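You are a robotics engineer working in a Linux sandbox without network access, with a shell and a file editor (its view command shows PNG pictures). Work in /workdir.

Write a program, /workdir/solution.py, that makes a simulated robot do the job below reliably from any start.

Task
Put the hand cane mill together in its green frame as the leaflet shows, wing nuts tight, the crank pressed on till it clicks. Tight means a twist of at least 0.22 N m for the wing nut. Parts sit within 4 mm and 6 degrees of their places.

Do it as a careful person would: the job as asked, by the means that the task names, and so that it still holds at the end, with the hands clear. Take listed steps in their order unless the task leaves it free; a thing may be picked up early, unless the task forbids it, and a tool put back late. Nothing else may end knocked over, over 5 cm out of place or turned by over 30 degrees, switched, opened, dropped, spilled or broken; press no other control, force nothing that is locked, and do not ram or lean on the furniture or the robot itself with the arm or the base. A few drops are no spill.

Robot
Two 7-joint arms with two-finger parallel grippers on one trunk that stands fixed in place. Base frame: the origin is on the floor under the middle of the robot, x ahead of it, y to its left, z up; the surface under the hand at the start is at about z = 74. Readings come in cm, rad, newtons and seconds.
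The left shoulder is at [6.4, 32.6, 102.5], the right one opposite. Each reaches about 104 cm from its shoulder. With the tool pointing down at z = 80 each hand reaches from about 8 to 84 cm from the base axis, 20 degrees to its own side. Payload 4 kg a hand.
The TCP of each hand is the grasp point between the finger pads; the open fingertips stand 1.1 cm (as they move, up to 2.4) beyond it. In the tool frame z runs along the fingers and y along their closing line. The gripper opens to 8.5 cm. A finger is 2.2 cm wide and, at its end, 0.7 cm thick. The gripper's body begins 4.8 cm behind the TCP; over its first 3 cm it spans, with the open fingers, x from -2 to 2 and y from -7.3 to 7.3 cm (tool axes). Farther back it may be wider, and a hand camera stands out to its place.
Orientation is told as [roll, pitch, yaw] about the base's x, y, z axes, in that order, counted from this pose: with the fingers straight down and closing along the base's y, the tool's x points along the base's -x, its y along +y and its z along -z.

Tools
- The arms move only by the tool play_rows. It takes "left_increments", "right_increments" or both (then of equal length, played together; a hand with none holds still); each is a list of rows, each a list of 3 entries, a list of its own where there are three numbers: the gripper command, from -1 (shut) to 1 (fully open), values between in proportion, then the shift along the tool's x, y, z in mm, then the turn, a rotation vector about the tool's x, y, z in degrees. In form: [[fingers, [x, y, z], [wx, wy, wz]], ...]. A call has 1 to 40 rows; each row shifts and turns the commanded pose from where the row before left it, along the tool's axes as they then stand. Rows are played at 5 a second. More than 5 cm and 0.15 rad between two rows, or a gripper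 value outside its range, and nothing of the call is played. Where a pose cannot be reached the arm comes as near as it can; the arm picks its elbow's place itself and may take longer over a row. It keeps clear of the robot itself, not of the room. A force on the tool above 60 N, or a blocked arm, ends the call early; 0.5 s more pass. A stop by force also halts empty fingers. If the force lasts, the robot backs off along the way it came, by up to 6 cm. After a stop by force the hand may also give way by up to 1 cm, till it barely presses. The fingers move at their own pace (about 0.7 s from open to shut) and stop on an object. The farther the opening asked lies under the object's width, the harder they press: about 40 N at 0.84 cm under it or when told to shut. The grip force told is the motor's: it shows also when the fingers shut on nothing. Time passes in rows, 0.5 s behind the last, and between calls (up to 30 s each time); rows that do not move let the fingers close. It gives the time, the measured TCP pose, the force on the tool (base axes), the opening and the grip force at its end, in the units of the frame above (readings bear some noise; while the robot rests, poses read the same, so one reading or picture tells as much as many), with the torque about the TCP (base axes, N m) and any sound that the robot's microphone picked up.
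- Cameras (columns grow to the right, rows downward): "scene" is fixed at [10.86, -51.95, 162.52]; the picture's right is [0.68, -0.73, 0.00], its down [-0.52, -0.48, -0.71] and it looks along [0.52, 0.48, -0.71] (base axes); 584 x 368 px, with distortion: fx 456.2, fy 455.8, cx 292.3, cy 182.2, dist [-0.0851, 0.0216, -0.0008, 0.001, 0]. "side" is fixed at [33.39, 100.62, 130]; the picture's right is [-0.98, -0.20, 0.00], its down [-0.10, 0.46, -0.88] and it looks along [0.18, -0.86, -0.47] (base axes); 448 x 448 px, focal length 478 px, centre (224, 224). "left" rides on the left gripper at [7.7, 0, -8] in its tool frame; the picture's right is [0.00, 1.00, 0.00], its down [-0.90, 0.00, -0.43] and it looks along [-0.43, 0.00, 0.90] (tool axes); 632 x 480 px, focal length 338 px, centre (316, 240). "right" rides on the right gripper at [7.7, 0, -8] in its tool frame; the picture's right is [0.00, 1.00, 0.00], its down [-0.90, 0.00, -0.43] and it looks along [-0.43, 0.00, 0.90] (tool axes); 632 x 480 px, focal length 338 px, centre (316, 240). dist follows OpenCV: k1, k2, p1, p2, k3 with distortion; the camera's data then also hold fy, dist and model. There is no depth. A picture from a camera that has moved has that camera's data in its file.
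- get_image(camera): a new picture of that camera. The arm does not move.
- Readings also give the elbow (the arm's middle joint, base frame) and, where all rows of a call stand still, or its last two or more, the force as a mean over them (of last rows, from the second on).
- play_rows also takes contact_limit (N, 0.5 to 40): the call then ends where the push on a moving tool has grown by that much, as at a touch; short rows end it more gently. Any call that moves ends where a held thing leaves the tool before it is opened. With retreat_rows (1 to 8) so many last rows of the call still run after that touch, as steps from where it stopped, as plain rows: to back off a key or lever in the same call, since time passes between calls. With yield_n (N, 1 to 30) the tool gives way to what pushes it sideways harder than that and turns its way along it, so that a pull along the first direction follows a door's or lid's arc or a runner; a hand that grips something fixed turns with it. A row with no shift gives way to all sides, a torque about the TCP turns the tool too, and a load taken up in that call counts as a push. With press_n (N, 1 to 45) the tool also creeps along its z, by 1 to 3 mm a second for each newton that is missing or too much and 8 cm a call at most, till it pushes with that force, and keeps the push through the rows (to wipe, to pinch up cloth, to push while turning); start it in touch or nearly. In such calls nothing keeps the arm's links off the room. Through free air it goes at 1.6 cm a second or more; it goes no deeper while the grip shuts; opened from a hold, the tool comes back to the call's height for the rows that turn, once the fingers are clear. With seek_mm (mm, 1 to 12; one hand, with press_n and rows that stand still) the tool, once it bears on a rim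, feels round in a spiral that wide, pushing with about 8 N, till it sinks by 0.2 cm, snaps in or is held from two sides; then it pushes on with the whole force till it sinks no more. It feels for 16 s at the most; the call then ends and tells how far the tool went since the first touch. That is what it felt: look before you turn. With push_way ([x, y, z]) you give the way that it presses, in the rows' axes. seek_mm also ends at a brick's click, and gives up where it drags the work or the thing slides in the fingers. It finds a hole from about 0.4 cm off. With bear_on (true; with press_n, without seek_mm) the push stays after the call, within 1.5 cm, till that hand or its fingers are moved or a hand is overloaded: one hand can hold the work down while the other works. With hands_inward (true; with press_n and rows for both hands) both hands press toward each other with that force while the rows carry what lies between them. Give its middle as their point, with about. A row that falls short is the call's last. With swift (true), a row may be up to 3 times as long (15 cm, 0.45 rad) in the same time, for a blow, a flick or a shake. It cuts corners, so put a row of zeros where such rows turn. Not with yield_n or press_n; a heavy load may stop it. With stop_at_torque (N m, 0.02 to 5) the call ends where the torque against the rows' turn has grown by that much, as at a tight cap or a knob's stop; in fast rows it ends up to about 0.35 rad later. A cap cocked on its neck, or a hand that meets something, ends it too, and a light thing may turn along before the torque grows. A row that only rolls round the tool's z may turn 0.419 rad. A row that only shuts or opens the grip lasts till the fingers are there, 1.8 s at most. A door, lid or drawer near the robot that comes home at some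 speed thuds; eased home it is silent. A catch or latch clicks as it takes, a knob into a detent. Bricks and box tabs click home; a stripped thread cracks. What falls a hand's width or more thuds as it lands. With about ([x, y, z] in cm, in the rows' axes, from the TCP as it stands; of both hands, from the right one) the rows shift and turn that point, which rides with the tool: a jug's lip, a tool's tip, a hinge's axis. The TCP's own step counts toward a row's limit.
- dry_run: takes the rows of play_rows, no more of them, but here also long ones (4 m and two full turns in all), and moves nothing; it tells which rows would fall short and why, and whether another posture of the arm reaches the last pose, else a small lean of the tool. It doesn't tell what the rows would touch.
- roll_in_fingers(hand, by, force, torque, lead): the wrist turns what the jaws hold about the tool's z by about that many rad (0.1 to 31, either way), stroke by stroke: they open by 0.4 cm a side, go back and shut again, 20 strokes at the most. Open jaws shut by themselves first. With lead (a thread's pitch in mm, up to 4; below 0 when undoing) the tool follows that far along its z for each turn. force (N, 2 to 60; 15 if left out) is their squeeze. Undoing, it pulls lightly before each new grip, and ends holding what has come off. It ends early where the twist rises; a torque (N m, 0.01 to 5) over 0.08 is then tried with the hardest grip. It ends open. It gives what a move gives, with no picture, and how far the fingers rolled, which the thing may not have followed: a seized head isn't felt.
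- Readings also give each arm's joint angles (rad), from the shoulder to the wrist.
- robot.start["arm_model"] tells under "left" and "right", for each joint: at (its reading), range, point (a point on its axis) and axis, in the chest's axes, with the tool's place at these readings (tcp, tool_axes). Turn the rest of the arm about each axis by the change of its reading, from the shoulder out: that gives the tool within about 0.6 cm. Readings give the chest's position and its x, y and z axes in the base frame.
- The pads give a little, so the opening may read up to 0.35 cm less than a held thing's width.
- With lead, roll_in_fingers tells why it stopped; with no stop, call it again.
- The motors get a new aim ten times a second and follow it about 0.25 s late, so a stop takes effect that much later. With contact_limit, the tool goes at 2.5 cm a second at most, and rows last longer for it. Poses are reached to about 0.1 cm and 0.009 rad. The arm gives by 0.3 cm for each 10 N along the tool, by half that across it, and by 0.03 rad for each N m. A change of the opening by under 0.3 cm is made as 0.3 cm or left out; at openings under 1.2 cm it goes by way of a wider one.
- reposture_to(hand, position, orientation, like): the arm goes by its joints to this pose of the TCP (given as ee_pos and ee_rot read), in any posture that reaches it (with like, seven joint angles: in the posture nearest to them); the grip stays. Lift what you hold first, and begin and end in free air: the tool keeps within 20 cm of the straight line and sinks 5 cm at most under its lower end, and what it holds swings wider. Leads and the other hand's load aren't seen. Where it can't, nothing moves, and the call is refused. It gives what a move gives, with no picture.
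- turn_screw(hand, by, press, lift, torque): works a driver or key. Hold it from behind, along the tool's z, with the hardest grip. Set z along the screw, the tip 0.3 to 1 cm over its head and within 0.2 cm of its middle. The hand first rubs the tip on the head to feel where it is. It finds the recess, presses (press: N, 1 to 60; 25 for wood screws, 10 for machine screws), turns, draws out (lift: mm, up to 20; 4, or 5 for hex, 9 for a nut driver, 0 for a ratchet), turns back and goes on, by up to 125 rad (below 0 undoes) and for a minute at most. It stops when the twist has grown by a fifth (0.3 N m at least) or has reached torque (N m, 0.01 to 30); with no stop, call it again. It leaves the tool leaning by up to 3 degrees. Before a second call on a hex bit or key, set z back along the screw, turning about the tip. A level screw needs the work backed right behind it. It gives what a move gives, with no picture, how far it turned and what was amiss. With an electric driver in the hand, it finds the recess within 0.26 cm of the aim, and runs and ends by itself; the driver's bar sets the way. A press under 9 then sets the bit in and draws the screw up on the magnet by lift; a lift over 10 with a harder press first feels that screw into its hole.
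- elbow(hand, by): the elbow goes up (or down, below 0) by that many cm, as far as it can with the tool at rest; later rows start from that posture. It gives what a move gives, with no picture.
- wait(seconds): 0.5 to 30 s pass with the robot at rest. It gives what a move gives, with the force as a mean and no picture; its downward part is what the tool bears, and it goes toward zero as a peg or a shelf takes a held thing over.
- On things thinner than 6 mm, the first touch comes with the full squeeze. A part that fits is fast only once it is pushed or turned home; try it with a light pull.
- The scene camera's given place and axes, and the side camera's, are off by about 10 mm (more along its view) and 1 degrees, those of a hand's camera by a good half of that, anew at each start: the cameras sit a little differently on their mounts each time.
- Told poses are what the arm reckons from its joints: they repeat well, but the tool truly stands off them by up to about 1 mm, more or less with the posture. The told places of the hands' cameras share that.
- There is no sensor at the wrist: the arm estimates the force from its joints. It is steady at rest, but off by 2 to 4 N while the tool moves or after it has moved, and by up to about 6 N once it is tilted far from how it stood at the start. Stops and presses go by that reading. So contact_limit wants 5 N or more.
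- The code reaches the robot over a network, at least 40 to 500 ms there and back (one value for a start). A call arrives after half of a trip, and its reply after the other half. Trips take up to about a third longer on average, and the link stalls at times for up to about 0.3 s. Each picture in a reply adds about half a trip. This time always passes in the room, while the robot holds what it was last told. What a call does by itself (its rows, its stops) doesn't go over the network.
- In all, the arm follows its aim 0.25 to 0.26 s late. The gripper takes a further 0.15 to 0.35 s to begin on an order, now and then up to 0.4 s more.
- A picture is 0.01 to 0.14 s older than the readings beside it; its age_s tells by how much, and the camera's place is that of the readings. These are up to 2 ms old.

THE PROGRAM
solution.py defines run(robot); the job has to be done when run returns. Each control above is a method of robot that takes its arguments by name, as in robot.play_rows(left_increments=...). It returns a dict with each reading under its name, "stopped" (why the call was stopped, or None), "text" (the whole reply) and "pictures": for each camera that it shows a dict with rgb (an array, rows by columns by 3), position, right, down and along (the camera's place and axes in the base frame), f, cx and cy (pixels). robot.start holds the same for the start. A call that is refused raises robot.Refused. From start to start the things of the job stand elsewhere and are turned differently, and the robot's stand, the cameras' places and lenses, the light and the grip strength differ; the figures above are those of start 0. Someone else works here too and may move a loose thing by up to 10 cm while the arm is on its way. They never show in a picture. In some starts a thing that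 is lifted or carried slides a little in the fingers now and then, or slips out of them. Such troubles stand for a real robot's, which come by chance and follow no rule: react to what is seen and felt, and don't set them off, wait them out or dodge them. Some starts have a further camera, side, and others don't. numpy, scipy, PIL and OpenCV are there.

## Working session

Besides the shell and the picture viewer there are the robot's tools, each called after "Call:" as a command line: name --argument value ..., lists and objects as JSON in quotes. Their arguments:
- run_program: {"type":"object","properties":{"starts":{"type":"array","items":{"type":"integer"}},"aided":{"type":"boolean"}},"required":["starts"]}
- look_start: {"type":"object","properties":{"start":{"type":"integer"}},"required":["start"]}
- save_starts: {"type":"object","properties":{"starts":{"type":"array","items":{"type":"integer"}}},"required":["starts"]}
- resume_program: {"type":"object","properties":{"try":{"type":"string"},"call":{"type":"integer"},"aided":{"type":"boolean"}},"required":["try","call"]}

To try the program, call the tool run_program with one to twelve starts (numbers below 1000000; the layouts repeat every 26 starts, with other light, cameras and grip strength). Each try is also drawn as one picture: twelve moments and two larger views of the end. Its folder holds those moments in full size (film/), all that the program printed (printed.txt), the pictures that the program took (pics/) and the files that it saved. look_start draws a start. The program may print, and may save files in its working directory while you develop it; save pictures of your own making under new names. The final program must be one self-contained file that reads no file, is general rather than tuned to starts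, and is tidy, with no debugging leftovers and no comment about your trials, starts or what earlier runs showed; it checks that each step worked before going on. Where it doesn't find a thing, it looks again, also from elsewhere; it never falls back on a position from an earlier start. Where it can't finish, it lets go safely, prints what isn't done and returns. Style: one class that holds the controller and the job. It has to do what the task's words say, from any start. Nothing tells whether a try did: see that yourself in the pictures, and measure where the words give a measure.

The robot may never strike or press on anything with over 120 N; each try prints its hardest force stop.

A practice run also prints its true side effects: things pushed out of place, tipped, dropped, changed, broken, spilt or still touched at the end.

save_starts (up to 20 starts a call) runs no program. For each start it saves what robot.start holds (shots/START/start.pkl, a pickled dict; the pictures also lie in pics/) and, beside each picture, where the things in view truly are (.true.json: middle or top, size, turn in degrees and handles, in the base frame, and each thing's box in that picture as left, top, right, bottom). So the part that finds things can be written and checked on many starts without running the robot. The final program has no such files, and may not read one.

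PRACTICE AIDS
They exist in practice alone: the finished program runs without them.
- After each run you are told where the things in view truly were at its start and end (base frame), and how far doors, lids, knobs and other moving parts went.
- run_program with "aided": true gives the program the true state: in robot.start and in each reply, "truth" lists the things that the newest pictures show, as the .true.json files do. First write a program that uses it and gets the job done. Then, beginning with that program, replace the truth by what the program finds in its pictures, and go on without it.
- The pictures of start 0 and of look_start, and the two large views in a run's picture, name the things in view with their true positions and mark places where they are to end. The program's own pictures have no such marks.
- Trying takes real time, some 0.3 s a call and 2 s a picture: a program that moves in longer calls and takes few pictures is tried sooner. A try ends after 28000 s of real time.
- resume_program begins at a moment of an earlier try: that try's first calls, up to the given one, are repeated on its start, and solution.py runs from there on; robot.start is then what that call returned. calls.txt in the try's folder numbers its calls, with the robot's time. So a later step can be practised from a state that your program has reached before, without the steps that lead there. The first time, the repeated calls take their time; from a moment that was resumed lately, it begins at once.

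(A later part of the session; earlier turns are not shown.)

```bash
cd /workdir; cat src/g_kinds.py src/h_move.py
```

```text
# ---------------------------------------------------------------- the things, their grips and their places

UPRIGHT, HALF_TURN = np.eye(4), turn(Z, 180)
SLACK, RELEASE = 1.2, 0.7


def make_lie(model, rest, period=360, height=None, tilts=(0,)):
    """A way to lie on the table. It looks the same after turning by the period, and may be put down at the tilts."""
    def lowered(T):
        corners = place(T, model.corners)
        middle = (corners.min(0) + corners.max(0)) / 2
        return shift(-middle[0], -middle[1], height or -corners[:, 2].min()) @ T

    return Record(pose=lowered(rest), period=period, tilted=[lowered(turn(X, tilt) @ rest) for tilt in tilts], table=None)


def make_kinds():
    """All kinds of things, the large ones first.

    A lie is (rest, period, height, tilts). Twins are the turns that leave a thing as it is. A pinch is
    (a point between the pads, their closing line, their opening, how far the tips pass the point, its cost);
    a further entry shifts the pads sideways from the point.
    """
    def kind(name, model, lies, twins=(), pinches=(), count=1, wobble=0.004):
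        return Record(name=name, model=model, lies=[make_lie(model, *lie) for lie in lies], twins=[UPRIGHT, *twins],
                      pinches=pinches, count=count, wobble=wobble, grasps=None)

    def roller(name, long):
        return kind(name, roller_model(long), [(UPRIGHT, 360, 3.53, ()), (turn(X, 2.3), 360, None, ())],
                    [turn(Y, angle) for angle in (-30, -15, 15, 30)],
                    [((0, y, 0), X, 4.06, 1.0, 0.3 * abs(y - 0.8)) for y in (-0.7, 0.8, 2.0)])

    def block(name, height, grooves):
        lies = [(UPRIGHT, 180), (turn(X, 90),), (turn(Y, 90),), (turn(X, 180), 180)]
        pinches = [((0, 0, height - 0.6), Y, 2.1, depth, cost) for depth, cost in ((0.6, 0), (0.25, 0.3))]
        pinches += [((0, 0, z), axis, width, 0.55, 0.6) for axis, width in ((X, 3.0), (Y, 2.1)) for z in (height / 2, 0.8)]
        return kind(name, block_model(height, grooves), lies[:5 - grooves], [HALF_TURN], pinches, 2)

    kinds = [
        kind("frame", frame_model(), [(UPRIGHT,)]), kind("leaflet", leaflet_model(), [(UPRIGHT,)]),
        roller("long roller", True), roller("short roller", False), kind("roller rest", rest_model(), [(UPRIGHT, 180)]),
        kind("juice pan", pan_model(), [(UPRIGHT, 180), (turn(X, 90),), (turn(X, 180), 180)], [HALF_TURN],
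             [((6.41, 0, 2.0), X, 0.14, 0.9, 0), ((0, 4.11, 2.0), Y, 0.14, 0.9, 0)]),
        kind("pulp strainer", strainer_model(), [(UPRIGHT, 180), (turn(X, 180), 180, None, ())], [HALF_TURN],
             [((5.955, 0, 2.0), X, 0.15, 0.55, 0)]),
        kind("gear guard", guard_model(), [(UPRIGHT,), (turn(X, 90),), (turn(X, -91),), (turn(Y, 90),), (turn(Y, -90),)], [],
             [((0, 1.35, 9.9), X, 0.42, 1.0, 0.3), ((0, -1.0, 10.0), X, 6.18, 1.0, 0), ((0, -1.0, 7.0), X, 6.18, 0.7, 0.5)]),
        kind("top bridge", bridge_model(), [(UPRIGHT, 180), (turn(X, 180), 180, None, ())], [HALF_TURN],
             [((0, 0, 1.8), X, 1.04, 0.7, 0), ((0, 0, 0.5), X, 5.38, 0.3, 0.8)]),
        kind("feed chute", chute_model(), [(UPRIGHT,), (turn(X, 180),)], [],
             [((-1.3, 0, 1.2), Y, 5.92, 0.8, 0), ((-1.3, 0, 1.2), Y, 5.92, 0.35, 0.3)]
             + [((-1.3, y, 1.3), Y, 0.21, 0.6, 0.8) for y in (2.855, -2.855)]),
        kind("crank", crank_model(), [(UPRIGHT,), (turn(X, 180),)], [],
             [((0, -0.5, 0), X, 2.4, 0.8, 0), ((0, -0.25, 0), X, 2.4, 0.6, 0.2), ((3.2, -2.05, 0), Y, 0.6, 0.7, 1.0), ((8.5, -5, 0), X, 2.34, 0.8, 1.5)]),
        block("tall block", 4.68, 2), block("short block", 3.22, 1),
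        kind("wing nut", nut_model(), [(turn(X, 100),), (UPRIGHT, 180, None, (0, 20, -20)), (turn(X, 180), 180)], [HALF_TURN],
             [((0, 0, 1.5), X, 3.4, 0.9, 0)] + [((0, 0, 1.5), X, 3.4, 0.28, 0.2, aside) for aside in (0, 0.78, -0.78)],
             2, 0.12)]
    return {kind.name: kind for kind in kinds}


def make_steps():
    """The leaflet's steps: a part, its seats in the frame with their costs, and the way in, as shifts from the seat.

    Drops are heights above the seat from which the part may be left to slide home.
    """
    def step(name, at, *entry, turns=((UPRIGHT, 0),), drops=(0,)):
        return Record(name=name, seats=[(pose(at) @ T, cost) for T, cost in turns], entry=np.array(entry, float), drops=drops)

    sides = (5.6, -5.6)
    return [step("juice pan", (-1.2, 0, 0.9), (0, 0, 17), (0, 0, 1.0)),
            step("pulp strainer", (-1.2, 0, 3.07), (-9, 0, 10), (-7.5, 0, 2.2), (0, 0, 1.4)),
            step("short roller", (0, 0, 8.41), (0, 0, 10), (0, 0, 2.6)),
            *[step("tall block", (0, y, 8.41), (0, 0, 10.5), (0, 0, 8.3)) for y in sides],
            step("long roller", (0, 0, 13.09), (0, 0, 5.5), (0, 0, 2.6)),
            *[step("short block", (0, y, 13.09), (0, 0, 5.8), (0, 0, 3.6), drops=(0, 1.0)) for y in sides],
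            step("gear guard", (0, 9.0, 5.02), (0, 4, 4), (0, 0, 2.3)),
            step("top bridge", (0, 0, 16.4), (0, 0, 3.6), (0, 0, 2.4)),
            *[step("wing nut", (*stud, 17.2), (0, 0, 2.8), (0, 0, 1.6)) for stud in STUDS],
            step("feed chute", (-5.78, 0, 9.9), (-3, 0, 4), (0, 0, 1.9)),
            step("crank", (0, -7.9, 13.09), (0, -5, 0), (0, -1.9, 0),
                 turns=[(turn(Y, angle), abs(angle - 90) / 90) for angle in (90, 45, 135, 0, 180)])]


def grasps_of(kind):
    """All ways to hold a kind of thing: the tool in the thing's axes, the opening and a cost."""
    if kind.grasps is None:
        found = {}
        for (at, axis, width, depth, cost, *aside), angle, flip in itertools.product(kind.pinches, range(0, 360, 15), (0, 180)):
            aim = pose(at, np.c_[np.cross(axis, -Z), axis, -Z]) @ turn(Y, angle) @ turn(Z, flip) @ shift(*aside)
            for less in np.arange(0, max(depth, 0.1), 0.2):
                tool = aim @ shift(z=depth - less - fingertip(width))
                if all(gap(hand_model(round(width + more, 2)).whole, tool @ shift(z=-back), kind.model, UPRIGHT, 0.2) > least
                       for more, back, least in ((0.1, 0, 0.02), (SLACK, 0, 0.1), (SLACK, 1.5, 0.1), (SLACK, 3, 0.1))):
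                    found.update({tuple((twin @ tool).round(2).ravel() + 0.0):
                                  Record(tool=twin @ tool, width=width, cost=cost + less) for twin in kind.twins})
                    break
        kind.grasps = list(found.values())
    return kind.grasps


def cheapest_chain(costs, ends):
    """The cheapest way to hand a thing on from stop 0 to one of the ends.

    costs[stop, hold] is what a hold costs at a stop. Returns its cost and its legs as (from, hold, to).
    """
    arrive, layers = np.r_[0, np.full(len(costs) - 1, np.inf)], []
    for _ in range(4):
        taking = arrive[:, None] + costs
        putting = taking.min(0) + costs + 2.5
        arrive = putting.min(1)
        layers.append((taking.argmin(0), putting.argmin(1), arrive))
    total, depth, stop = min((layer[2][end], depth, end) for depth, layer in enumerate(layers) for end in ends)
    legs = []
    for sources, holds, _ in layers[depth::-1]:
        legs.insert(0, (sources[holds[stop]], holds[stop], stop))
        stop = legs[0][0]
    return total, legs


def lie_of(thing):
    return max(thing.kind.lies, key=lambda lie: lie.pose[2, :3] @ thing.pose[2, :3] - abs(lie.pose[2, 3] + 74 - thing.pose[2, 3]) / 20)


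# ---------------------------------------------------------------- the robot at work

TABLE_LOW, TABLE_HIGH = (28, -66), (102, 62)
LIFT = np.array([(0, 0, 2.0)])
SURE = 0.45
PATIENCE = 2


class MillAssembler:
    """Controls the robot and does the job. A step that goes wrong raises a RuntimeError and is tried again."""

    def __init__(self, robot):
        self.robot = robot
        chest = pose(robot.start["chest position"], np.transpose(robot.start["chest axes"]))
        self.arms = [make_arm(name, robot.start["arm_model"][name], chest) for name in ("left", "right")]
        self.kinds = make_kinds()
        self.things, self.frame, self.level = [], None, 74.0
        self.take_readings(robot.start)

    # ------------------------------------------------------------ moving

    def call(self, name, **arguments):
        reply = getattr(self.robot, name)(**arguments)
        self.take_readings(reply)
        return reply

    def take_readings(self, reply):
        for arm in self.arms:
            if arm.name + "_ee_pos" in reply:
                rot = Rotation.from_euler("xyz", reply[arm.name + "_ee_rot"]).as_matrix()
                self.set_tool(arm, pose(reply[arm.name + "_ee_pos"], rot) @ DOWN)
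                arm.width, arm.torque = reply[arm.name + "_gripper_width"], np.array(reply[arm.name + "_wrist_torque"])

    @staticmethod
    def set_tool(arm, T):
        arm.at = T
        if arm.held:
            arm.held.pose = T @ inv(arm.grip.tool)

    def play(self, arm, poses, **options):
        """Takes the tool through the poses; tells whether nothing stopped it."""
        rows = rows_for(arm.at, poses, arm.opening)
        return not any(self.call("play_rows", **{arm.name + "_increments": rows[first:first + 40]}, **options)["stopped"]
                       for first in range(0, len(rows), 40))

    def glide(self, arm, *poses):
        """Moves straight from pose to pose, through free air."""
        if not self.play(arm, through([arm.at, *poses])):
            raise RuntimeError("the hand was stopped on its way")

    def feel(self, arm, *poses, force=7, pace=0.5):
        """Moves straight from pose to pose till it touches; tells whether it touched nothing."""
        return self.play(arm, through([arm.at, *poses], pace), contact_limit=force)

    def set_fingers(self, arm, opening):
        if opening != arm.opening:
            arm.opening = opening
            self.play(arm, [arm.at])

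    def room(self, T, width, held=None, grip=None, apart_from=None, enough=1.5):
        """How far a hand at T, and what it holds, stay from the table and from the other things."""
        bodies = [(hand_model(round(width, 1)).whole, T)] + ([(held.kind.model, T @ inv(grip))] if held else [])
        others = [thing for thing in self.things if thing is not held and thing is not apart_from]
        for model, at in bodies:
            enough = min(enough, place(at, model.corners)[:, 2].min() - self.level)
            for thing in others:
                enough = gap(model, at, thing.kind.model, thing.pose, enough) if enough > 0 else enough
        return enough

    def room_for(self, arm, T):
        if arm.held:
            return self.room(T, arm.grip.width, arm.held, arm.grip.tool)
        return self.room(T, arm.opening)

    def routes(self, arm, target):
        """Clear ways to the target within the arm's reach, the short ones first."""
        ends = [(T, self.room_for(arm, T)) for T in (arm.at, target)]

        def clear(T):
            needed = min(1.4, *(0.7 * room - 0.05 + 0.12 * max(np.dot(apart(T, end), (1, 0.1)) - 3, 0) for end, room in ends))
            return self.room_for(arm, T) >= needed

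        top = max(arm.at[2, 3], target[2, 3])
        for rise in (None, 0, 3, 6, 10, 15, 20, 26):
            first, last = (T if rise is None or top + rise - T[2, 3] < 1 else drawn_in(arm, moved(T, (top + rise - T[2, 3]) * Z))
                           for T, _ in ends)
            ways = [sweep(first, last, winding) for winding in (0, 1, -1)]
            for way in sorted(ways, key=lambda way: (unwinds(arm, [first] + way), len(way)))[:2]:
                path = ([] if first is arm.at else sweep(arm.at, first)) + way + ([] if last is target else sweep(last, target))
                if not reaches(arm, path[1:]).all() or not all(clear(T) for T in path[::4] + path):
                    break
                yield path

    def follow_route(self, arm, target):
        """Goes to the target by a route that the arm's joints allow; tells whether there was one."""
        for path in itertools.islice(self.routes(arm, target), 4):
            rows = rows_for(arm.at, path[::-(len(path) // 30 + 1)][::-1], arm.opening)
            if "short" not in self.robot.dry_run(**{arm.name + "_increments": rows})["text"]:
                if not self.play(arm, path):
                    raise RuntimeError("the hand was stopped on its way")
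                return True
        return False

    def reposture(self, arm, T):
        self.call("reposture_to", hand=arm.name, position=T[:3, 3].tolist(), like=posture_for(arm, T).tolist(),
                  orientation=Rotation.from_matrix((T @ DOWN)[:3, :3]).as_euler("xyz").tolist())

    def travel(self, arm, target):
        """Takes the hand to the target, with the other one out of the way."""
        for other in self.arms:
            if other is not arm and not other.parked:
                self.park(other)
        arm.parked = False
        if not self.follow_route(arm, target):
            aloft = (46, -36 * arm.side, self.level + 36)
            self.follow_route(arm, drawn_in(arm, pose(aloft, arm.at[:3, :3])))
            if arm.at[2, 3] > self.level + 33:
                self.reposture(arm, drawn_in(arm, pose(aloft, target[:3, :3])))
            if not self.follow_route(arm, target):
                raise RuntimeError("there is no clear way for the hand")

    def park(self, arm):
        arm.parked = True
        T = moved(leaning(15, -20 * arm.side, 0), (44, -48 * arm.side, self.level + 28))
        if not self.follow_route(arm, T):
            self.follow_route(arm, drawn_in(arm, pose(T[:3, 3], arm.at[:3, :3])))
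```

```bash
cd /workdir; cat src/i_sight.py src/j_plan.py
```

```text
    # ------------------------------------------------------------ seeing

    def look(self, arm):
        picture = self.call("get_image", camera=arm.name)["pictures"][arm.name]
        axes = Rotation.from_matrix(np.transpose([picture["right"], picture["down"], picture["along"]]))
        self.set_tool(arm, pose(picture["position"], axes.as_matrix()) @ inv(MOUNT))
        return make_view(picture["rgb"], picture["f"], (picture["cx"], picture["cy"]), tool=arm.at,
                         camera=arm.at @ arm.mount, fingers=hand_model(round(max(arm.width, 0), 1)).fingers)

    def look_from(self, arm, T):
        self.travel(arm, T)
        return self.look(arm)

    def blockers(self, view, thing):
        """What may hide a thing in a picture."""
        back = inv(view.camera)
        return [(view.fingers, back @ view.tool, 0.1)] + [(other.kind.model, back @ other.pose, 0.03)
                                                          for other in self.things if other is not thing]

    def cover(self, view, thing):
        """The pixels that show the fingers or other things."""
        return grown(np.max([silhouette(view, model, T) for model, T, _ in self.blockers(view, thing)], axis=0), 3) > 0

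    def refit(self, thing, T, views, axes, sigmas, reaches):
        """The pose near T that suits the pictures best, and the share of the edges that they bear out.

        The sigmas tell how far the thing may be shifted along the axes and turned about them.
        """
        sights = [(view, inv(view.camera) @ axes, self.blockers(view, thing)) for view in views]
        base = inv(axes) @ T
        x, support = fit_edges(lambda x: [(view, thing.kind.model, seen @ twist(x) @ base, blockers)
                                          for view, seen, blockers in sights], sigmas, reaches)
        return Record(pose=axes @ twist(x) @ base, support=support[:, 0].sum() / (support[:, 1].sum() + 60))

    def best_match(self, thing, views, low, high, lies, known=(), count=4):
        """The best of the known poses and of those that a search of the table turns up."""
        kind, covers = thing.kind, [self.cover(view, thing) for view in views]
        best = Record(pose=thing.pose, support=0)
        for T in [*known, *(T for lie in lies for T in search(views, covers, kind, lie, low, high, self.level, count))]:
            middle = place(T, kind.model.middle)
            seeing = [view for view in views if in_picture(view, place(inv(view.camera), middle), -10)]
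            if seeing:
                nearest = min(np.linalg.norm(view.camera[:3, 3] - middle) for view in seeing)
                reaches = (7, 4, 3) if nearest > 26 else (14, 7, 4, 3)
                match = self.refit(thing, T, seeing, pose(middle), [1, 1, 0.03, kind.wobble, kind.wobble, 0.2], reaches)
                best = match if match.support > best.support else best
        return best

    def calibrate(self, arm, views):
        """Finds the camera's true place on the hand, from pictures of the frame and of the finger pads."""
        pads, start = pads_model(), self.frame.pose

        def scene(x):
            back = inv(MOUNT @ twist(x[:6]))
            entries = [(view, self.frame.kind.model, back @ inv(view.tool) @ start @ twist(x[6:]), [(view.fingers, back, 0.15)])
                       for view in views]
            return entries + [(view, pads, back, []) for view in views[:3] * with_pads]

        x = np.r_[untwist(inv(MOUNT) @ arm.mount), np.zeros(6)]
        for with_pads, reaches in ((False, (24, 16, 12, 8, 5)), (True, (12, 8, 5, 3))):
            x, support = fit_edges(scene, [0.7] * 3 + [0.012] * 3 + [1, 1, 0.5, 0.001, 0.001, 0.05], reaches, x)
        if support[:, 0].sum() < 0.45 * support[:, 1].sum():
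            raise RuntimeError("the frame isn't seen well")
        arm.mount, self.frame.pose = MOUNT @ twist(x[:6]), start @ twist(x[6:])
        for view in views:
            view.camera = view.tool @ arm.mount

    def survey(self):
        """Calibrates both cameras and finds everything on the table."""
        def overhead(arm, x, y):
            return looking(leaning(25, 0, 0), (x, -y * arm.side, self.level), 38)

        for arm in self.arms:
            self.reposture(arm, overhead(arm, 46, 38))
            arm.parked = True
        views, places = [], []
        for arm in self.arms:
            own = [self.look(arm)] + [self.look_from(arm, overhead(arm, x, y)) for x, y in ((76, 40), (76, 12), (50, 8))]
            if not self.frame:
                self.frame = Record(kind=self.kinds["frame"], pose=None, fitted=True)
                self.frame.pose = self.best_match(self.frame, own[2:], (50, -25), (80, 25), self.frame.kind.lies).pose
                self.things.append(self.frame)
            middle = place(self.frame.pose, 9 * Z)
            for lean, toward, roll in ((55, 20, 0), (25, 30, 90), (25, 10, -90)):
                own.append(self.look_from(arm, looking(leaning(lean, toward * arm.side, roll * arm.side), middle, 29)))
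            self.calibrate(arm, own)
            views, places = views + own, places + [self.frame.pose]
        self.frame.pose = between(*places, 0.5)
        self.level = self.frame.pose[2, 3]
        for kind in list(self.kinds.values())[1:]:
            for _ in range(kind.count):
                thing = Record(kind=kind, pose=None, fitted=False, source=None)
                thing.pose = self.best_match(thing, views, TABLE_LOW, TABLE_HIGH, kind.lies[:1]).pose
                self.things.append(thing)

    def check_place(self, thing, views, span=2.5, lies=None):
        """Looks for a thing near its known place; tells whether the pictures bear it out."""
        middle = place(thing.pose, thing.kind.model.middle)[:2]
        match = self.best_match(thing, views, middle - span, middle + span, lies or [lie_of(thing)], [thing.pose], 3)
        if match.support > SURE:
            thing.pose = min((match.pose @ twin for twin in thing.kind.twins), key=lambda T: apart(T, thing.pose)[1])
        return match.support > SURE

    def viewpoints(self, arm, spot):
        """Clear poses within reach from which the camera sees a spot of the table from different sides."""
        bearing = np.degrees(np.arctan2(*(spot - arm.shoulder)[1::-1]))
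        for roll in (0, 70, -70):
            poses = (looking(leaning(lean, bearing, roll), spot, distance) for lean in (25, 40, 55) for distance in (29, 35))
            yield from itertools.islice((T for T in poses if reaches(arm, [T])[0] and self.room(T, FULL_OPEN, enough=4) >= 4), 1)

    def find_again(self, thing):
        """Searches for a thing that isn't where it was: first round that place, then all over the table."""
        last = place(thing.pose, thing.kind.model.middle)
        spots = [(x, y) for x in (46, 64, 82) for y in (-48, -24, 0, 24, 48)]
        for x, y in [last[:2]] + sorted(spots, key=lambda spot: np.linalg.norm(spot - last[:2])):
            arm = self.arms[int(y < 0)]
            self.set_fingers(arm, FULL_OPEN)
            views = []
            for T in self.viewpoints(arm, np.array([x, y, self.level])):
                views.append(self.look_from(arm, T))
                match = self.best_match(thing, views, (x - 15, y - 15), (x + 15, y + 15), thing.kind.lies)
                if match.support > SURE and len(views) > 1:
                    thing.pose = match.pose
                    return
                if match.support < 0.7 * SURE and len(views) > 1:
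                    break
        raise LookupError(f"the {thing.kind.name} can't be found")

    def check_grip(self, arm, view):
        """Measures how the held thing sits in the fingers."""
        thing, axes = arm.held, view.tool @ shift(z=1.5)
        sigmas = [0.4, 0.06, 0.4, 0.02, 0.15, 0.03]
        best = self.refit(thing, thing.pose, [view], axes, sigmas, (12, 6, 3))
        if best.support < 0.6:
            for x, z, angle in itertools.product((0, -0.6, 0.6), (0, 0.7), (0, -12, 12)):
                guess = axes @ shift(x, 0, z) @ turn(Y, angle) @ inv(axes) @ thing.pose
                match = self.refit(thing, guess, [view], axes, sigmas, (16, 8, 4, 3))
                best = match if match.support > best.support + 0.04 else best
        if best.support < 0.3:
            raise RuntimeError(f"the {thing.kind.name} isn't seen in the fingers")
        thing.pose, arm.grip.tool = best.pose, inv(best.pose) @ view.tool

    def drift(self, view, near):
        """How far the frame stands off its known pose in this picture, most exactly near a point."""
        match = self.refit(self.frame, self.frame.pose, [view], pose(near), [0.12] * 3 + [0.003] * 3, (7, 4, 3))
        return match.pose @ inv(self.frame.pose)

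    # ------------------------------------------------------------ planning

    def free_spots(self, thing):
        """Free places on the table to put a thing down: near where it is, and where one hand or both work well."""
        grid = box(np.arange(38, 82, 3), np.arange(-51, 52, 3), (self.level,))
        columns = grid[:, None] + np.outer((0.3, 3, 6), Z)
        free = np.min([distance(other.kind.model, place(inv(other.pose), columns.reshape(-1, 3))).reshape(-1, 3).min(1)
                       for other in self.things if other is not thing], axis=0) - thing.kind.model.radius
        crowded = 4 * (7 - free).clip(0) + 1000 * (free < 1.5)
        wishes = [thing.pose[:2, 3], (46, -14), (46, 14), (58, -32), (58, 32)]
        return grid[list({np.argmin(np.linalg.norm(grid[:, :2] - wish, axis=1) + crowded) for wish in wishes})]

    def stops_for(self, thing, step):
        """Where a thing is now, its seats, and places to put it down for a new grip."""
        def stop(rest, entry=LIFT, cost=0, seat=False, left_at=None):
            T = rest if left_at is None else left_at
            return Record(rest=rest, pose=T, path=[moved(rest if seat else T, by) for by in entry] + [T], cost=cost, seat=seat)

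        frame, kind = self.frame.pose, thing.kind
        seats = [stop(T, step.entry @ frame[:3, :3].T, cost + drop, True, moved(T, drop * Z))
                 for seat, cost in step.seats for twin in kind.twins for T in [frame @ seat @ twin] for drop in step.drops]
        rests = [stop(T @ lie.pose, cost=0.01 * apart(T, thing.pose)[0] + 0.2 * bool(k), left_at=T @ tilted)
                 for spot in self.free_spots(thing) for k, lie in enumerate(kind.lies) for tilted in lie.tilted
                 for T in (pose(spot) @ turn(Z, yaw) for yaw in range(0, lie.period, 30))]
        if thing.source is not None:
            rests.append(stop(thing.source, cost=0.5))
        return [stop(thing.pose)] + seats + rests, range(1, len(seats) + 1)

    def hold_costs(self, stops, grasps, step):
        """What each grasp by each arm costs at each stop, judged by reach and by the room above the table."""
        grips, widths = np.array([grasp.tool for grasp in grasps]), np.array([grasp.width for grasp in grasps])
        tools, hovers = (np.array([stop.path[k] for stop in stops])[:, None] @ grips for k in (-1, 0))
        lean = np.degrees(np.arccos(-tools[..., 2, 2].clip(-1, 1)))
        possible = lean < 66
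        for width in set(widths):
            corners = hand_model(round(width, 1)).whole.corners
            corners = corners[ConvexHull(corners).vertices]
            rows = tools[:, widths == width, 2]
            possible[:, widths == width] &= (rows[..., :3] @ corners.T).min(-1) + rows[..., 3] > self.level + 0.08
        if step.name == "wing nut":
            possible[[stop.seat for stop in stops]] &= np.abs(grips[:, :2, 2:]).max((1, 2)) < 0.01
        costs = np.full((len(stops), 2, len(grasps)), np.inf)
        for k, arm in enumerate(self.arms):
            costs[:, k][possible] = np.maximum(*(postures(arm, T[possible])[1].min(1) for T in (tools, hovers)))
        costs += (0.012 * lean + np.add.outer([stop.cost for stop in stops], [0.5 * grasp.cost for grasp in grasps]))[:, None]
        return costs.reshape(len(stops), -1)

    def crowding(self, thing, stop, arm, grasp):
        """The cost of what stands in the hand's way at a stop."""
        tool = stop.pose @ grasp.tool
        opening = grasp.width + (RELEASE if stop.seat else SLACK)
        way_in = through([T @ grasp.tool for T in stop.path], 1.5) + [stop.path[0] @ grasp.tool]
        way_out = [tool @ shift(z=-back) for back in (0, 2, 4)]
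        if not reaches(arm, way_in + way_out).all():
            return np.inf
        room = 1.0
        for T, width in [(T, opening) for T in way_out] + [(T, grasp.width) for T in way_in]:
            room = self.room(T, width, apart_from=thing, enough=room) if room > 0.05 else room
        return np.inf if room <= 0.05 else 0.25 * (1 - room) / (room + 0.1)

    def plan(self, thing, step):
        """The next leg of a thing's way to its seat: the arm, its grasp and where to take the thing."""
        stops, ends = self.stops_for(thing, step)
        holder = next((arm for arm in self.arms if arm.held is thing), None)
        grasps = grasps_of(thing.kind) + ([holder.grip] if holder else [])
        holds = list(itertools.product(self.arms, grasps))
        costs = self.hold_costs(stops, grasps, step)
        checked = np.zeros(costs.shape, bool)
        if holder:
            costs[0], checked[0] = [0 if arm is holder and grasp is holder.grip else np.inf for arm, grasp in holds], True
        while True:
            total, legs = cheapest_chain(costs, ends)
            if not np.isfinite(total):
                raise RuntimeError(f"no grip takes the {thing.kind.name} to its place")
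            unchecked = {(stop, hold) for start, hold, end in legs for stop in (start, end) if not checked[stop, hold]}
            if not unchecked:
                arm, grasp = holds[legs[0][1]]
                return Record(arm=arm, grasp=grasp, stop=stops[legs[0][2]], cost=total, legs=len(legs))
            for stop, hold in unchecked:
                costs[stop, hold] += self.crowding(thing, stops[stop], *holds[hold])
                checked[stop, hold] = True
```

```bash
cd /workdir; cat src/k_skills.py src/l_job.py exp/dev.py exp/main.py dev.sh build.sh lab.py ov.py tools_m.py
```

```text
    # ------------------------------------------------------------ handling

    def pick(self, arm, thing, grasp):
        """Lifts a thing, looking at it on the way; gives up where it isn't as planned."""
        planned = thing.pose
        for back in (9, 4):
            T = thing.pose @ grasp.tool @ shift(z=-back)
            if back == 9:
                self.travel(arm, drawn_in(arm, T))
            elif not self.feel(arm, T):
                raise RuntimeError(f"something is in the way to the {thing.kind.name}")
            arm.opening = grasp.width + SLACK
            if not self.check_place(thing, [self.look(arm)]):
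                return self.find_again(thing)
            if np.dot(apart(planned, thing.pose), (1, 0.05)) > 1.2:
                return
        T = thing.pose @ grasp.tool
        if not self.feel(arm, T @ shift(z=-3.5), T @ shift(z=-0.6)) or (
                not self.feel(arm, T, pace=0.2) and apart(arm.at, T)[0] > 0.3):
            self.glide(arm, T @ shift(z=-4))
            raise RuntimeError(f"the fingers struck the {thing.kind.name}")
        self.set_fingers(arm, 0)
        if not -0.5 < arm.width - grasp.width < 0.3:
            self.let_go(arm, grasp.width + SLACK)
            raise RuntimeError(f"the fingers missed the {thing.kind.name}")
        thing.source, arm.held, arm.grip = thing.pose, thing, Record(**vars(grasp))
        self.glide(arm, moved(arm.at, LIFT[0]))
        self.check_grip(arm, self.look(arm))

    def let_go(self, arm, opening):
        arm.held = None
        self.set_fingers(arm, opening)
        self.glide(arm, arm.at @ shift(z=-4))

    def put_down(self, arm, stop):
        self.travel(arm, stop.path[0] @ arm.grip.tool)
        self.check_grip(arm, self.look(arm))
        T = stop.pose @ arm.grip.tool
        if not self.feel(arm, moved(T, 0.5 * Z)):
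            self.glide(arm, moved(T, LIFT[0]))
            raise RuntimeError(f"something lies under the {arm.held.kind.name}")
        self.feel(arm, moved(T, -0.05 * Z), force=5, pace=0.15)
        arm.held.pose = stop.rest
        self.let_go(arm, arm.grip.width + SLACK)

    def sight(self, arm, stop):
        """Measures the held part and the frame in one picture; returns the stop's path as it is seen from here."""
        view = self.look(arm)
        self.check_grip(arm, view)
        drift = self.drift(view, stop.path[-2][:3, 3])
        return [drift @ T for T in stop.path]

    def line_up(self, arm, stop):
        """Brings the held part exactly before its seat; returns the rest of its way, for the tool."""
        for tries in range(3):
            path = self.sight(arm, stop)
            if np.dot(apart(arm.held.pose, path[-2]), (1, 0.05)) < 0.07 or tries == 2:
                return [T @ arm.grip.tool for T in path[-2:]]
            self.glide(arm, path[-2] @ arm.grip.tool)

    def approach(self, arm, stop):
        """Brings the held part along its way in, up to where the fit gets close."""
        self.travel(arm, stop.path[0] @ arm.grip.tool)
        path = self.sight(arm, stop)
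        if self.crowding(arm.held, stop, arm, arm.grip) == np.inf:
            raise RuntimeError(f"the {arm.held.kind.name} has slid in the fingers")
        if not self.feel(arm, *(T @ arm.grip.tool for T in path[:-1]), force=8):
            self.glide(arm, path[0] @ arm.grip.tool)
            raise RuntimeError(f"the {arm.held.kind.name} touched something on its way in")

    def insert(self, arm, stop):
        """Lowers the held part onto its seat and lets go."""
        self.approach(arm, stop)
        for _ in range(4):
            before, home = self.line_up(arm, stop)
            if self.feel(arm, before, moved(home, 0.3 * Z), force=12, pace=0.35):
                self.feel(arm, moved(home, -0.1 * Z), force=6, pace=0.15)
            seat = self.sight(arm, stop)[-1]
            if np.dot(apart(arm.held.pose, seat), (1, 0.05)) < 0.35:
                return self.let_go(arm, max(arm.grip.width + RELEASE, 1.3))
            self.glide(arm, moved(arm.at, (before - arm.at)[2, 3] * Z))
        self.glide(arm, *(T @ arm.grip.tool for T in stop.path[-2::-1]))
        raise RuntimeError(f"the {arm.held.kind.name} doesn't go in")

    def sits(self, arm, thing, seat):
        """Looks whether a part that was let go lies in its seat."""
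        view = self.look(arm)
        middle = place(seat, thing.kind.model.middle)
        drift = self.drift(view, middle)
        match = max((self.refit(thing, T, [view], pose(middle), [0.2] * 3 + [0.03] * 3, (10, 5, 3))
                     for T in (drift @ seat, thing.pose)), key=lambda match: match.support)
        thing.pose = inv(drift) @ match.pose
        return match.support > 0.35 and np.dot(apart(thing.pose, seat), (1, 0.05)) < 0.4

    # ------------------------------------------------------------ the job

    def advance(self, thing, step):
        """Takes a part one leg further; tells whether it is in its place now."""
        leg = self.plan(thing, step)
        if leg.arm.held is not thing:
            self.pick(leg.arm, thing, leg.grasp)
        elif not leg.stop.seat:
            self.put_down(leg.arm, leg.stop)
        else:
            self.insert(leg.arm, leg.stop)
            if not self.sits(leg.arm, thing, leg.stop.rest):
                raise RuntimeError(f"the {thing.kind.name} doesn't sit right")
            return True
        return False

    def fit(self, step):
        loose = [thing for thing in self.things if thing.kind.name == step.name and not thing.fitted]
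        thing = min(loose, key=lambda thing: np.linalg.norm((thing.pose - self.frame.pose @ step.seats[0][0])[:3, 3]))
        troubles = 0
        for _ in range(30):
            try:
                if self.advance(thing, step):
                    thing.fitted = True
                    return
            except (RuntimeError, self.robot.Refused) as trouble:
                troubles += 1
                if troubles > PATIENCE:
                    break
                self.recover(thing, trouble)
        raise LookupError(f"the {step.name} isn't in its place")

    def recover(self, thing, trouble):
        """Finds out where a part is after something went wrong."""
        print(f"trying again: {trouble}")
        for arm in self.arms:
            if arm.held:
                try:
                    self.check_grip(arm, self.look(arm))
                except RuntimeError:
                    arm.held = None
                    thing.pose = pose((*thing.pose[:2, 3], self.level)) @ thing.kind.lies[0].pose
                    self.find_again(thing)


import pickle,time,base64,zlib,traceback
np.set_printoptions(precision=2,suppress=True,linewidth=190)
class Dev(MillAssembler):
    n=0;clock=0;tag='';pic=0
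    def log(self,*a):
        open('log.txt','a').write('%d t%.0f '%(self.n,self.clock)+' '.join(str(x) for x in a)+'\n')
    def call(self,name,**k):
        r=super().call(name,**k);self.n+=1;self.clock=r.get('clock',self.clock);self.last=r
        if name=='get_image': self.pic=self.n
        elif name=='play_rows':
            h='left' if 'left_increments' in k else 'right'
            if r['stopped'] or len(k)>1: self.log('  rows',len(k[h+'_increments']),{a:b for a,b in k.items() if 'incr' not in a},r[h+'_ee_pos'],'F',r[h+'_wrist_force'],'w',r[h+'_gripper_width'],(r['stopped'] or '')[:110])
            extra=[x for x in r if not x.startswith(('left_','right_','chest','clock','text','stopped','pictures','truth')) and 'joints allow' not in x]
            if extra: self.log('  extra',{x:r[x] for x in extra})
        else: self.log(' ',name,r['stopped'])
        return r
    def follow_route(self,arm,target):
        t=time.process_time();c=self.clock;ok=super().follow_route(arm,target)
        self.log(' route',arm.name,ok,target[:3,3],'err',np.round(apart(arm.at,target),2),'cpu%.1f %.0fs'%(time.process_time()-t,self.clock-c),np.array(self.last.get(arm.name+'_joint angles',0)));return ok
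    def look(self,arm):
        v=super().look(arm);v.n=self.n;v.im=None;return v
    def draw(self,v,thing,T):
        if v.im is None: v.im=cv2.resize(v.rgb,None,fx=1.5,fy=1.5,interpolation=cv2.INTER_CUBIC)
        C=inv(v.camera)@T;s=sight_of(v,thing.kind.model,C,self.blockers(v,thing),3);m=misses(s,place(C,s.points),0.9)[1]
        for p,w in zip(s.start,m): cv2.circle(v.im,tuple(np.round((p+.5)*1.5-.5).astype(int)),1,(0,255,255) if w>.4 else (255,0,0),-1)
        cv2.imwrite('o%04d.jpg'%v.n,v.im[...,::-1])
        return (s.length@np.minimum(1.3*m,1))/(s.length.sum()+60),s.length.sum()
    def dump(self,v,what,thing,T):
        pickle.dump(dict(what=what,rgb=v.rgb,f=v.focal,c=v.centre+.5,tool=v.tool,camera=v.camera,widths=[a.width for a in self.arms],thing=self.things.index(thing),before=T,after=thing.pose,things=[(t.kind.name,t.pose) for t in self.things]),open('v%04d_%s.pkl'%(v.n,what),'wb'))
    def check_place(self,thing,views,*a,**k):
        T=thing.pose;ok=super().check_place(thing,views,*a,**k);d=untwist(inv(T)@thing.pose);self.dump(views[-1],'place',thing,T)
        self.log(' place',thing.kind.name,ok,'q%.2f L%.0f'%self.draw(views[-1],thing,thing.pose),place(thing.pose,thing.kind.model.middle),'d',d[:3],np.degrees(d[3:]));return ok
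    def check_grip(self,arm,v):
        G=arm.grip.tool;th=arm.held;T=th.pose
        try: super().check_grip(arm,v)
        finally:
            d=untwist(shift(z=-1.5)@inv(arm.grip.tool)@G@shift(z=1.5));self.dump(v,'grip',th,T)
            self.log(' grip',th.kind.name,'q%.2f L%.0f'%self.draw(v,th,th.pose),'d',d[:3],np.degrees(d[3:]),'w',arm.width)
    def drift(self,v,near):
        D=super().drift(v,near);self.log(' drift q%.2f L%.0f'%self.draw(v,self.frame,D@self.frame.pose),place(D,near)-near,np.degrees(untwist(D)[3:]));return D
    def sight(self,arm,stop):
        p=super().sight(arm,stop);d=arm.held.pose@inv(p[-1])
        self.log(' off seat',arm.held.pose[:3,3]-p[-1][:3,3],np.degrees(untwist(d)[3:]));return p
    def sits(self,arm,thing,seat):
        ok=super().sits(arm,thing,seat);self.log('SITS',thing.kind.name,ok,thing.pose[:3,3]-seat[:3,3],np.degrees(untwist(thing.pose@inv(seat))[3:]));return ok
    def plan(self,thing,step):
        t=time.process_time();leg=super().plan(thing,step)
        def de(T):
            z=T[:3,2];return 'lean%.0f@%.0f cam%.0f'%(np.degrees(np.arccos(-z[2].clip(-1,1))),np.degrees(np.arctan2(z[1],z[0])),np.degrees(np.arctan2(T[1,0],T[0,0])))
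        self.log('PLAN',thing.kind.name,leg.arm.name,'held' if leg.arm.held else '','w%.1f cost%.1f legs%d'%(leg.grasp.width,leg.cost,leg.legs),de(thing.pose@leg.grasp.tool),'->',de(leg.stop.pose@leg.grasp.tool),leg.stop.pose[:3,3],'cpu%.1f'%(time.process_time()-t));return leg
    def calibrate(self,arm,views):
        super().calibrate(arm,views);x=untwist(inv(MOUNT)@arm.mount);self.log('CAL',arm.name,x[:3],np.degrees(x[3:]),self.frame.pose[:3,3],np.degrees(untwist(self.frame.pose)[5]).round(2))
    def survey(self):
        super().survey()
        self.log('SURVEY',[(t.kind.name,place(t.pose,t.kind.model.middle)[:2].round(1).tolist()) for t in self.things])
    def recover(self,thing,trouble):
        self.log('TROUBLE',trouble);super().recover(thing,trouble)
    def advance(self,thing,step):
        self.save();return super().advance(thing,step)
    def save(self):
        st=dict(k=self.k,level=self.level,clock=self.clock,n=self.n,things=[dict(vars(t),kind=t.kind.name) for t in self.things],arms=[dict(vars(a),held=[t is a.held for t in self.things].index(True) if a.held else None) for a in self.arms])
        pickle.dump(st,open('s%04d.pkl'%self.n,'wb'));self.log('STATE step',self.k)
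    def load(self,st):
        self.kinds=make_kinds();self.level=st['level'];self.k=st['k'];self.n=st['n'];self.clock=st['clock']
        self.things=[Record(**dict(t,kind=self.kinds[t['kind']])) for t in st['things']];self.frame=self.things[0]
        self.arms=[Record(**dict(a,held=None if a['held'] is None else self.things[a['held']])) for a in st['arms']]
class Counting:
    def __init__(s,robot): s.r=robot;s.start=robot.start;s.Refused=robot.Refused
    def __getattr__(s,n): return getattr(s.r,n)
    def dry_run(s,**k):
        r=s.r.dry_run(**k);s.m.n+=1
        if 'short' in r['text']: s.m.log('  dry',r['text'][:200])
        return r
def start_dev(robot):
    c=Counting(robot)
    if STATE: m=Dev.__new__(Dev);m.robot=c;m.load(pickle.loads(zlib.decompress(base64.b64decode(STATE))));m.last={}
    else: m=Dev(c);m.k=0;m.last={}
    c.m=m
    return m
def run(robot):
    m=start_dev(robot)
    try:
        if not STATE: m.survey()
        for k,step in list(enumerate(make_steps()))[m.k:STOP]:
            m.k=k;m.fit(step)
        m.k=STOP;m.save()
    except Exception:
        m.log(traceback.format_exc());print(traceback.format_exc()[-500:])
    print('k',m.k,'n',m.n)
#!/bin/bash
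# dev.sh STOP [state.pkl] [main file]
cd /workdir
python - "$@" <<'P'
import sys,zlib,base64
st=repr(base64.b64encode(zlib.compress(open(sys.argv[2],'rb').read())).decode()) if len(sys.argv)>2 and sys.argv[2]!='-' else 'None'
open('tmp/state.py','w').write('STOP=%s\nSTATE=%s\n'%(sys.argv[1],st))
P
./build.sh exp/dev.py tmp/state.py ${3:-exp/main.py}
#!/bin/bash
# build.sh            -> final solution; build.sh exp/x.py -> sources + experiment (own run())
cd /workdir
if [ -z "$1" ]; then cat src/[a-z]_*.py > solution.py; else cat src/[a-y]_*.py "$@" > solution.py; fi
python -m py_compile solution.py && wc -l solution.py
import pickle,sys,glob,time
exec(compile(''.join(open(f).read() for f in sorted(glob.glob('/workdir/src/[a-y]_*.py'))),'src','exec'))
from tools_m import montage
np.set_printoptions(precision=3,suppress=True,linewidth=170)
def overlay(view,model,T,blockers=(),k=1,im=None,col=None):
    s=sight_of(view,model,T,blockers,3)
    if im is None: im=cv2.resize(view.rgb,None,fx=k,fy=k,interpolation=cv2.INTER_CUBIC)
    m=misses(s,place(T,s.points),0.9)[1]
    for p,w in zip(s.start,m): cv2.circle(im,tuple(np.round((p+.5)*k-.5).astype(int)),1 if k>1 else 0,col or ((0,255,255) if w>.4 else (255,0,0)),-1)
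    return im
def campose(p): return pose(p['position'],Rotation.from_matrix(np.array([p['right'],p['down'],p['along']]).T).as_matrix())
import sys,cv2,glob
from tools_m import montage
d=glob.glob('/workdir/runs/*%s'%sys.argv[1])[-1];ns=sys.argv[2:]
ims=[]
for n in ns:
    if n[0]=='p': f=glob.glob(d+'/pics/%03d_*.png'%int(n[1:]))[0];im=cv2.resize(cv2.imread(f),None,fx=1.5,fy=1.5,interpolation=cv2.INTER_CUBIC)
    elif n[0]=='f': im=cv2.imread(sorted(glob.glob(d+'/film/*'))[int(n[1:])]);im=cv2.resize(im,(948,int(948*im.shape[0]/im.shape[1])))
    else: im=cv2.imread(d+'/o%04d.jpg'%int(n))
    cv2.putText(im,n,(8,28),0,1,(255,255,255),2);ims.append(im[...,::-1])
c=2 if len(ims)<=4 else 3
montage(ims,c,'/workdir/tmp/a.png',.8 if c==2 else .62)
import pickle,numpy as np,cv2,json,glob
def start(s): return pickle.load(open(f'/workdir/shots/{s}/start.pkl','rb'))
def truth(s):
    th={}
    for f in glob.glob(f'/workdir/shots/{s}/pics/*.true.json'):
        for t in json.load(open(f))['things']:
            th[(t['name'],tuple(t['centre']))]=t
    return list(th.values())
def montage(ims,cols,path,scale=1):
    h=max(i.shape[0] for i in ims);w=max(i.shape[1] for i in ims)
    rows=(len(ims)+cols-1)//cols
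    M=np.zeros((rows*h,cols*w,3),np.uint8)
    for k,i in enumerate(ims):
        if i.ndim==2: i=np.dstack([i]*3)
        M[k//cols*h:k//cols*h+i.shape[0],k%cols*w:k%cols*w+i.shape[1]]=i
    if scale!=1: M=cv2.resize(M,None,fx=scale,fy=scale,interpolation=cv2.INTER_AREA if scale<1 else cv2.INTER_CUBIC)
    cv2.imwrite(path,M[...,::-1])
```

```bash
cd /workdir; ls runs; cat runs/012_start0/log.txt | cut -c1-200 | sed -n '20,90p'
```

```text
003_start1
004_start0
005_start1
006_start1
007_start1
008_start1
009_start11
009_start14
009_start16
009_start2
009_start4
009_start9
010_start0
011_start0
011_start2
011_start4
012_start0
012_start2
012_start4
42 t73 PLAN juice pan left  w0.1 cost3.1 legs1 lean0@169 cam-62 -> lean0@-75 cam-90 [62.79  9.94 74.86] cpu0.4
44 t108  route right True [ 44.   -48.   101.96] err [0.23 0.34] cpu0.0 36s [ 0.78  0.22  1.41  1.92 -0.34  0.96  0.41]
46 t112  route left True [63.48 27.08 86.45] err [0.14 0.32] cpu0.0 4s [-0.    0.81 -0.2   1.24  0.16  1.11  0.87]
47 t112  place juice pan True q0.70 L2880 [68.99 30.15 75.55] d [-0.03  0.05  0.11] [ 0.07  0.04 -0.22]
48 t115   rows 11 {'contact_limit': 7} [63.27, 27.19, 81.45] F [1.0, 0.0, -0.2] w 1.33 
49 t115  place juice pan True q0.70 L2983 [69.   30.16 75.53] d [ 0.02  0.02 -0.02] [ 0.65 -0.26  0.07]
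50 t118   rows 7 {'contact_limit': 7} [63.4, 27.16, 78.09] F [1.8, 0.0, 0.7] w 1.33 
51 t119   rows 3 {'contact_limit': 7} [63.38, 27.1, 77.58] F [1.6, 0.4, 0.0] w 1.33 
54 t121  grip juice pan q0.70 L2381 d [-0.21  0.08  0.22] [0.43 0.42 0.16] w 0.27
54 t121 STATE step 0
54 t121 PLAN juice pan left held w0.1 cost2.8 legs1 lean1@149 cam-62 -> lean0@154 cam-90 [62.79  9.94 74.86] cpu0.1
56 t126  route left True [56.45  9.8  95.6 ] err [0.27 0.24] cpu0.1 4s [ 0.26  0.69 -0.34  1.21  0.23  1.29  0.98]
57 t126  grip juice pan q0.73 L2402 d [ 0.03  0.02 -0.1 ] [-0.51 -0.59 -0.28] w 0.27
57 t126  drift q0.83 L2994 [0.05 0.01 0.08] [ 0.03  0.13 -0.05]
57 t126  off seat [-0.18 -0.1  16.86] [0.67 0.23 0.37]
58 t133   rows 33 {'contact_limit': 8} [56.54, 9.86, 79.57] F [1.9, 0.1, -0.4] w 0.27 
59 t133  grip juice pan q0.71 L1644 d [ 0.01  0.   -0.03] [-0.43 -0.71  0.2 ] w 0.27
59 t133  drift q0.81 L3234 [0.04 0.03 0.05] [ 0.01  0.05 -0.02]
59 t133  off seat [ 0.05 -0.02  1.02] [ 0.82  0.44 -0.3 ]
61 t134  grip juice pan q0.67 L1291 d [0.34 0.01 0.81] [ -0.03 -11.18  -0.12] w 0.27
61 t134  drift q0.83 L3155 [0.03 0.07 0.09] [ 0.04  0.02 -0.03]
61 t134  off seat [-0.02  0.08  0.29] [11.23 -0.04 -0.04]
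63 t136  grip juice pan q0.64 L1760 d [-0.08 -0.    0.09] [ 0.12 -5.84  0.12] w 0.27
63 t136  drift q0.83 L2730 [0.   0.03 0.07] [-0.01  0.04  0.04]
63 t136  off seat [0.04 0.38 0.9 ] [ 5.9  -0.04  0.16]
64 t139   rows 5 {'contact_limit': 12} [56.44, 10.75, 79.74] F [0.4, -0.3, 3.1] w 0.27 
65 t140   rows 4 {'contact_limit': 6} [56.44, 10.79, 79.66] F [0.6, -0.6, 0.4] w 0.27 stopped in row 4 (left hand): the force on the tool changed by as much as was asked; the commanded pose now li
66 t140  grip juice pan q0.72 L2014 d [ 0.55 -0.   -0.27] [-0.85  1.85 -0.17] w 0.27
66 t140  drift q0.85 L2103 [0.05 0.05 0.06] [ 0.13 -0.01 -0.01]
66 t140  off seat [-0.1  -0.52  0.71] [-2.16  0.84  0.02]
68 t142  grip juice pan q0.69 L1884 d [ 0.18  0.01 -0.25] [-0.92  1.69 -0.02] w 0.27
68 t142  drift q0.81 L2100 [0.04 0.06 0.09] [ 0.17  0.03 -0.05]
68 t142  off seat [-0.1  -0.72  1.62] [-3.9   1.63 -0.21]
70 t143  grip juice pan q0.71 L2057 d [ 0.31  0.02 -0.3 ] [-0.97  0.55 -0.8 ] w 0.27
70 t143  drift q0.84 L2159 [0.03 0.06 0.07] [ 0.14  0.03 -0.03]
70 t143  off seat [-0.14 -0.53  1.33] [-1.    1.33 -0.06]
72 t144  grip juice pan q0.64 L1763 d [ 0.07  0.   -0.31] [-1.13  0.14 -0.02] w 0.27
72 t144  drift q0.84 L2262 [0.05 0.07 0.09] [ 0.16  0.04 -0.06]
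72 t144  off seat [-0.1  -0.54  1.5 ] [-0.68  1.07 -0.1 ]
73 t146   rows 6 {'contact_limit': 12} [56.4, 10.86, 79.3] F [0.4, -2.0, -2.0] w 0.27 stopped in row 6 (left hand): the force on the tool changed by as much as was asked; the commanded pose now li
74 t146  grip juice pan q0.68 L2042 d [ 0.09  0.04 -0.26] [-1.27 -2.89 -0.36] w 0.27
74 t146  drift q0.83 L1941 [0.05 0.08 0.1 ] [0.16 0.   0.08]
74 t146  off seat [-0.15 -0.56  1.48] [ 2.77  1.1  -0.23]
76 t147  grip juice pan q0.69 L2082 d [ 0.11  0.01 -0.09] [ 0.03  2.75 -0.38] w 0.27
76 t147  drift q0.82 L1896 [0.03 0.05 0.08] [0.15 0.03 0.06]
76 t147  off seat [-0.15 -0.71  1.58] [ 0.09  0.99 -0.07]
78 t149  grip juice pan q0.71 L2076 d [ 0.02  0.03 -0.29] [-0.42 -0.45 -0.47] w 0.31
78 t149  drift q0.84 L1813 [0.05 0.08 0.07] [ 0.16  0.02 -0.03]
78 t149  off seat [-0.2  -0.69  1.73] [0.01 0.56 0.12]
80 t150  grip juice pan q0.66 L2014 d [-0.03  0.01 -0.15] [ 0.33 -0.27 -0.32] w 0.31
80 t150  drift q0.82 L1598 [0.06 0.07 0.07] [0.2  0.01 0.  ]
80 t150  off seat [-0.17 -0.7   1.22] [-0.59 -0.2  -0.01]
81 t152   rows 6 {'contact_limit': 12} [56.48, 10.9, 78.23] F [0.3, -3.1, 0.8] w 0.27 stopped in row 6 (left hand): the force on the tool changed by as much as was asked; the commanded pose now li
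82 t152  grip juice pan q0.72 L1982 d [ 0.15  0.   -0.27] [ 0.75  0.55 -0.16] w 0.27
82 t152  drift q0.78 L1615 [0.15 0.07 0.06] [ 0.22 -0.56 -0.09]
82 t152  off seat [-0.31 -0.66  1.54] [-1.7   0.01  0.14]
84 t153  grip juice pan q0.71 L1976 d [ 0.01  0.02 -0.02] [-0.1   0.03 -0.05] w 0.27
84 t153  drift q0.82 L1595 [0.02 0.08 0.02] [ 0.18  0.15 -0.01]
84 t153  off seat [-0.18 -0.67  1.58] [-1.65 -0.63  0.08]
86 t154  grip juice pan q0.71 L1989 d [-0.01  0.02  0.04] [-0.13  0.02 -0.49] w 0.31
86 t154  drift q0.81 L1609 [0.04 0.06 0.05] [0.19 0.12 0.03]
86 t154  off seat [-0.15 -0.68  1.45] [-1.37 -0.01 -0.  ]
88 t156  grip juice pan q0.68 L2044 d [ 0.03  0.01 -0.05] [-0.44  0.08 -0.13] w 0.31
88 t156  drift q0.80 L1617 [0.17 0.05 0.09] [ 0.19 -0.68 -0.15]
88 t156  off seat [-0.3  -0.68  1.33] [-0.55  1.55  0.2 ]
89 t157   rows 6 {'contact_limit': 12} [56.57, 10.96, 78.12] F [-0.8, -3.4, 1.4] w 0.27 stopped in row 5 (left hand): the force on the tool changed by as much as was asked; the commanded pose now li
90 t157  grip juice pan q0.64 L1961 d [-0.09  0.01  0.11] [ 0.31 -2.52 -0.05] w 0.27
90 t157  drift q0.81 L1707 [0.05 0.06 0.04] [ 0.18  0.1  -0.05]
90 t157  off seat [-0.12 -0.54  1.26] [ 2.32 -0.68 -0.14]
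92 t160   rows 7 {} [56.73, 11.46, 92.93] F [2.3, -0.2, 1.0] w 0.0 stopped in row 7 (left hand): the held thing left the tool; the commanded pose is now the measured one
92 t160 TROUBLE the hand was stopped on its way
```

View /workdir/start0/pics/000_scene.png

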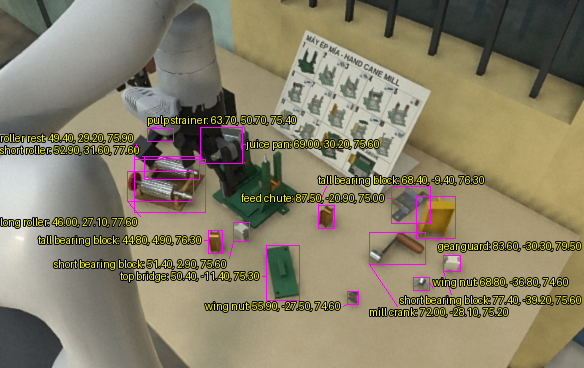

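```bash
cd /workdir; python ov.py 012_start0 54 57 59 61
```

```text
(no output)
```

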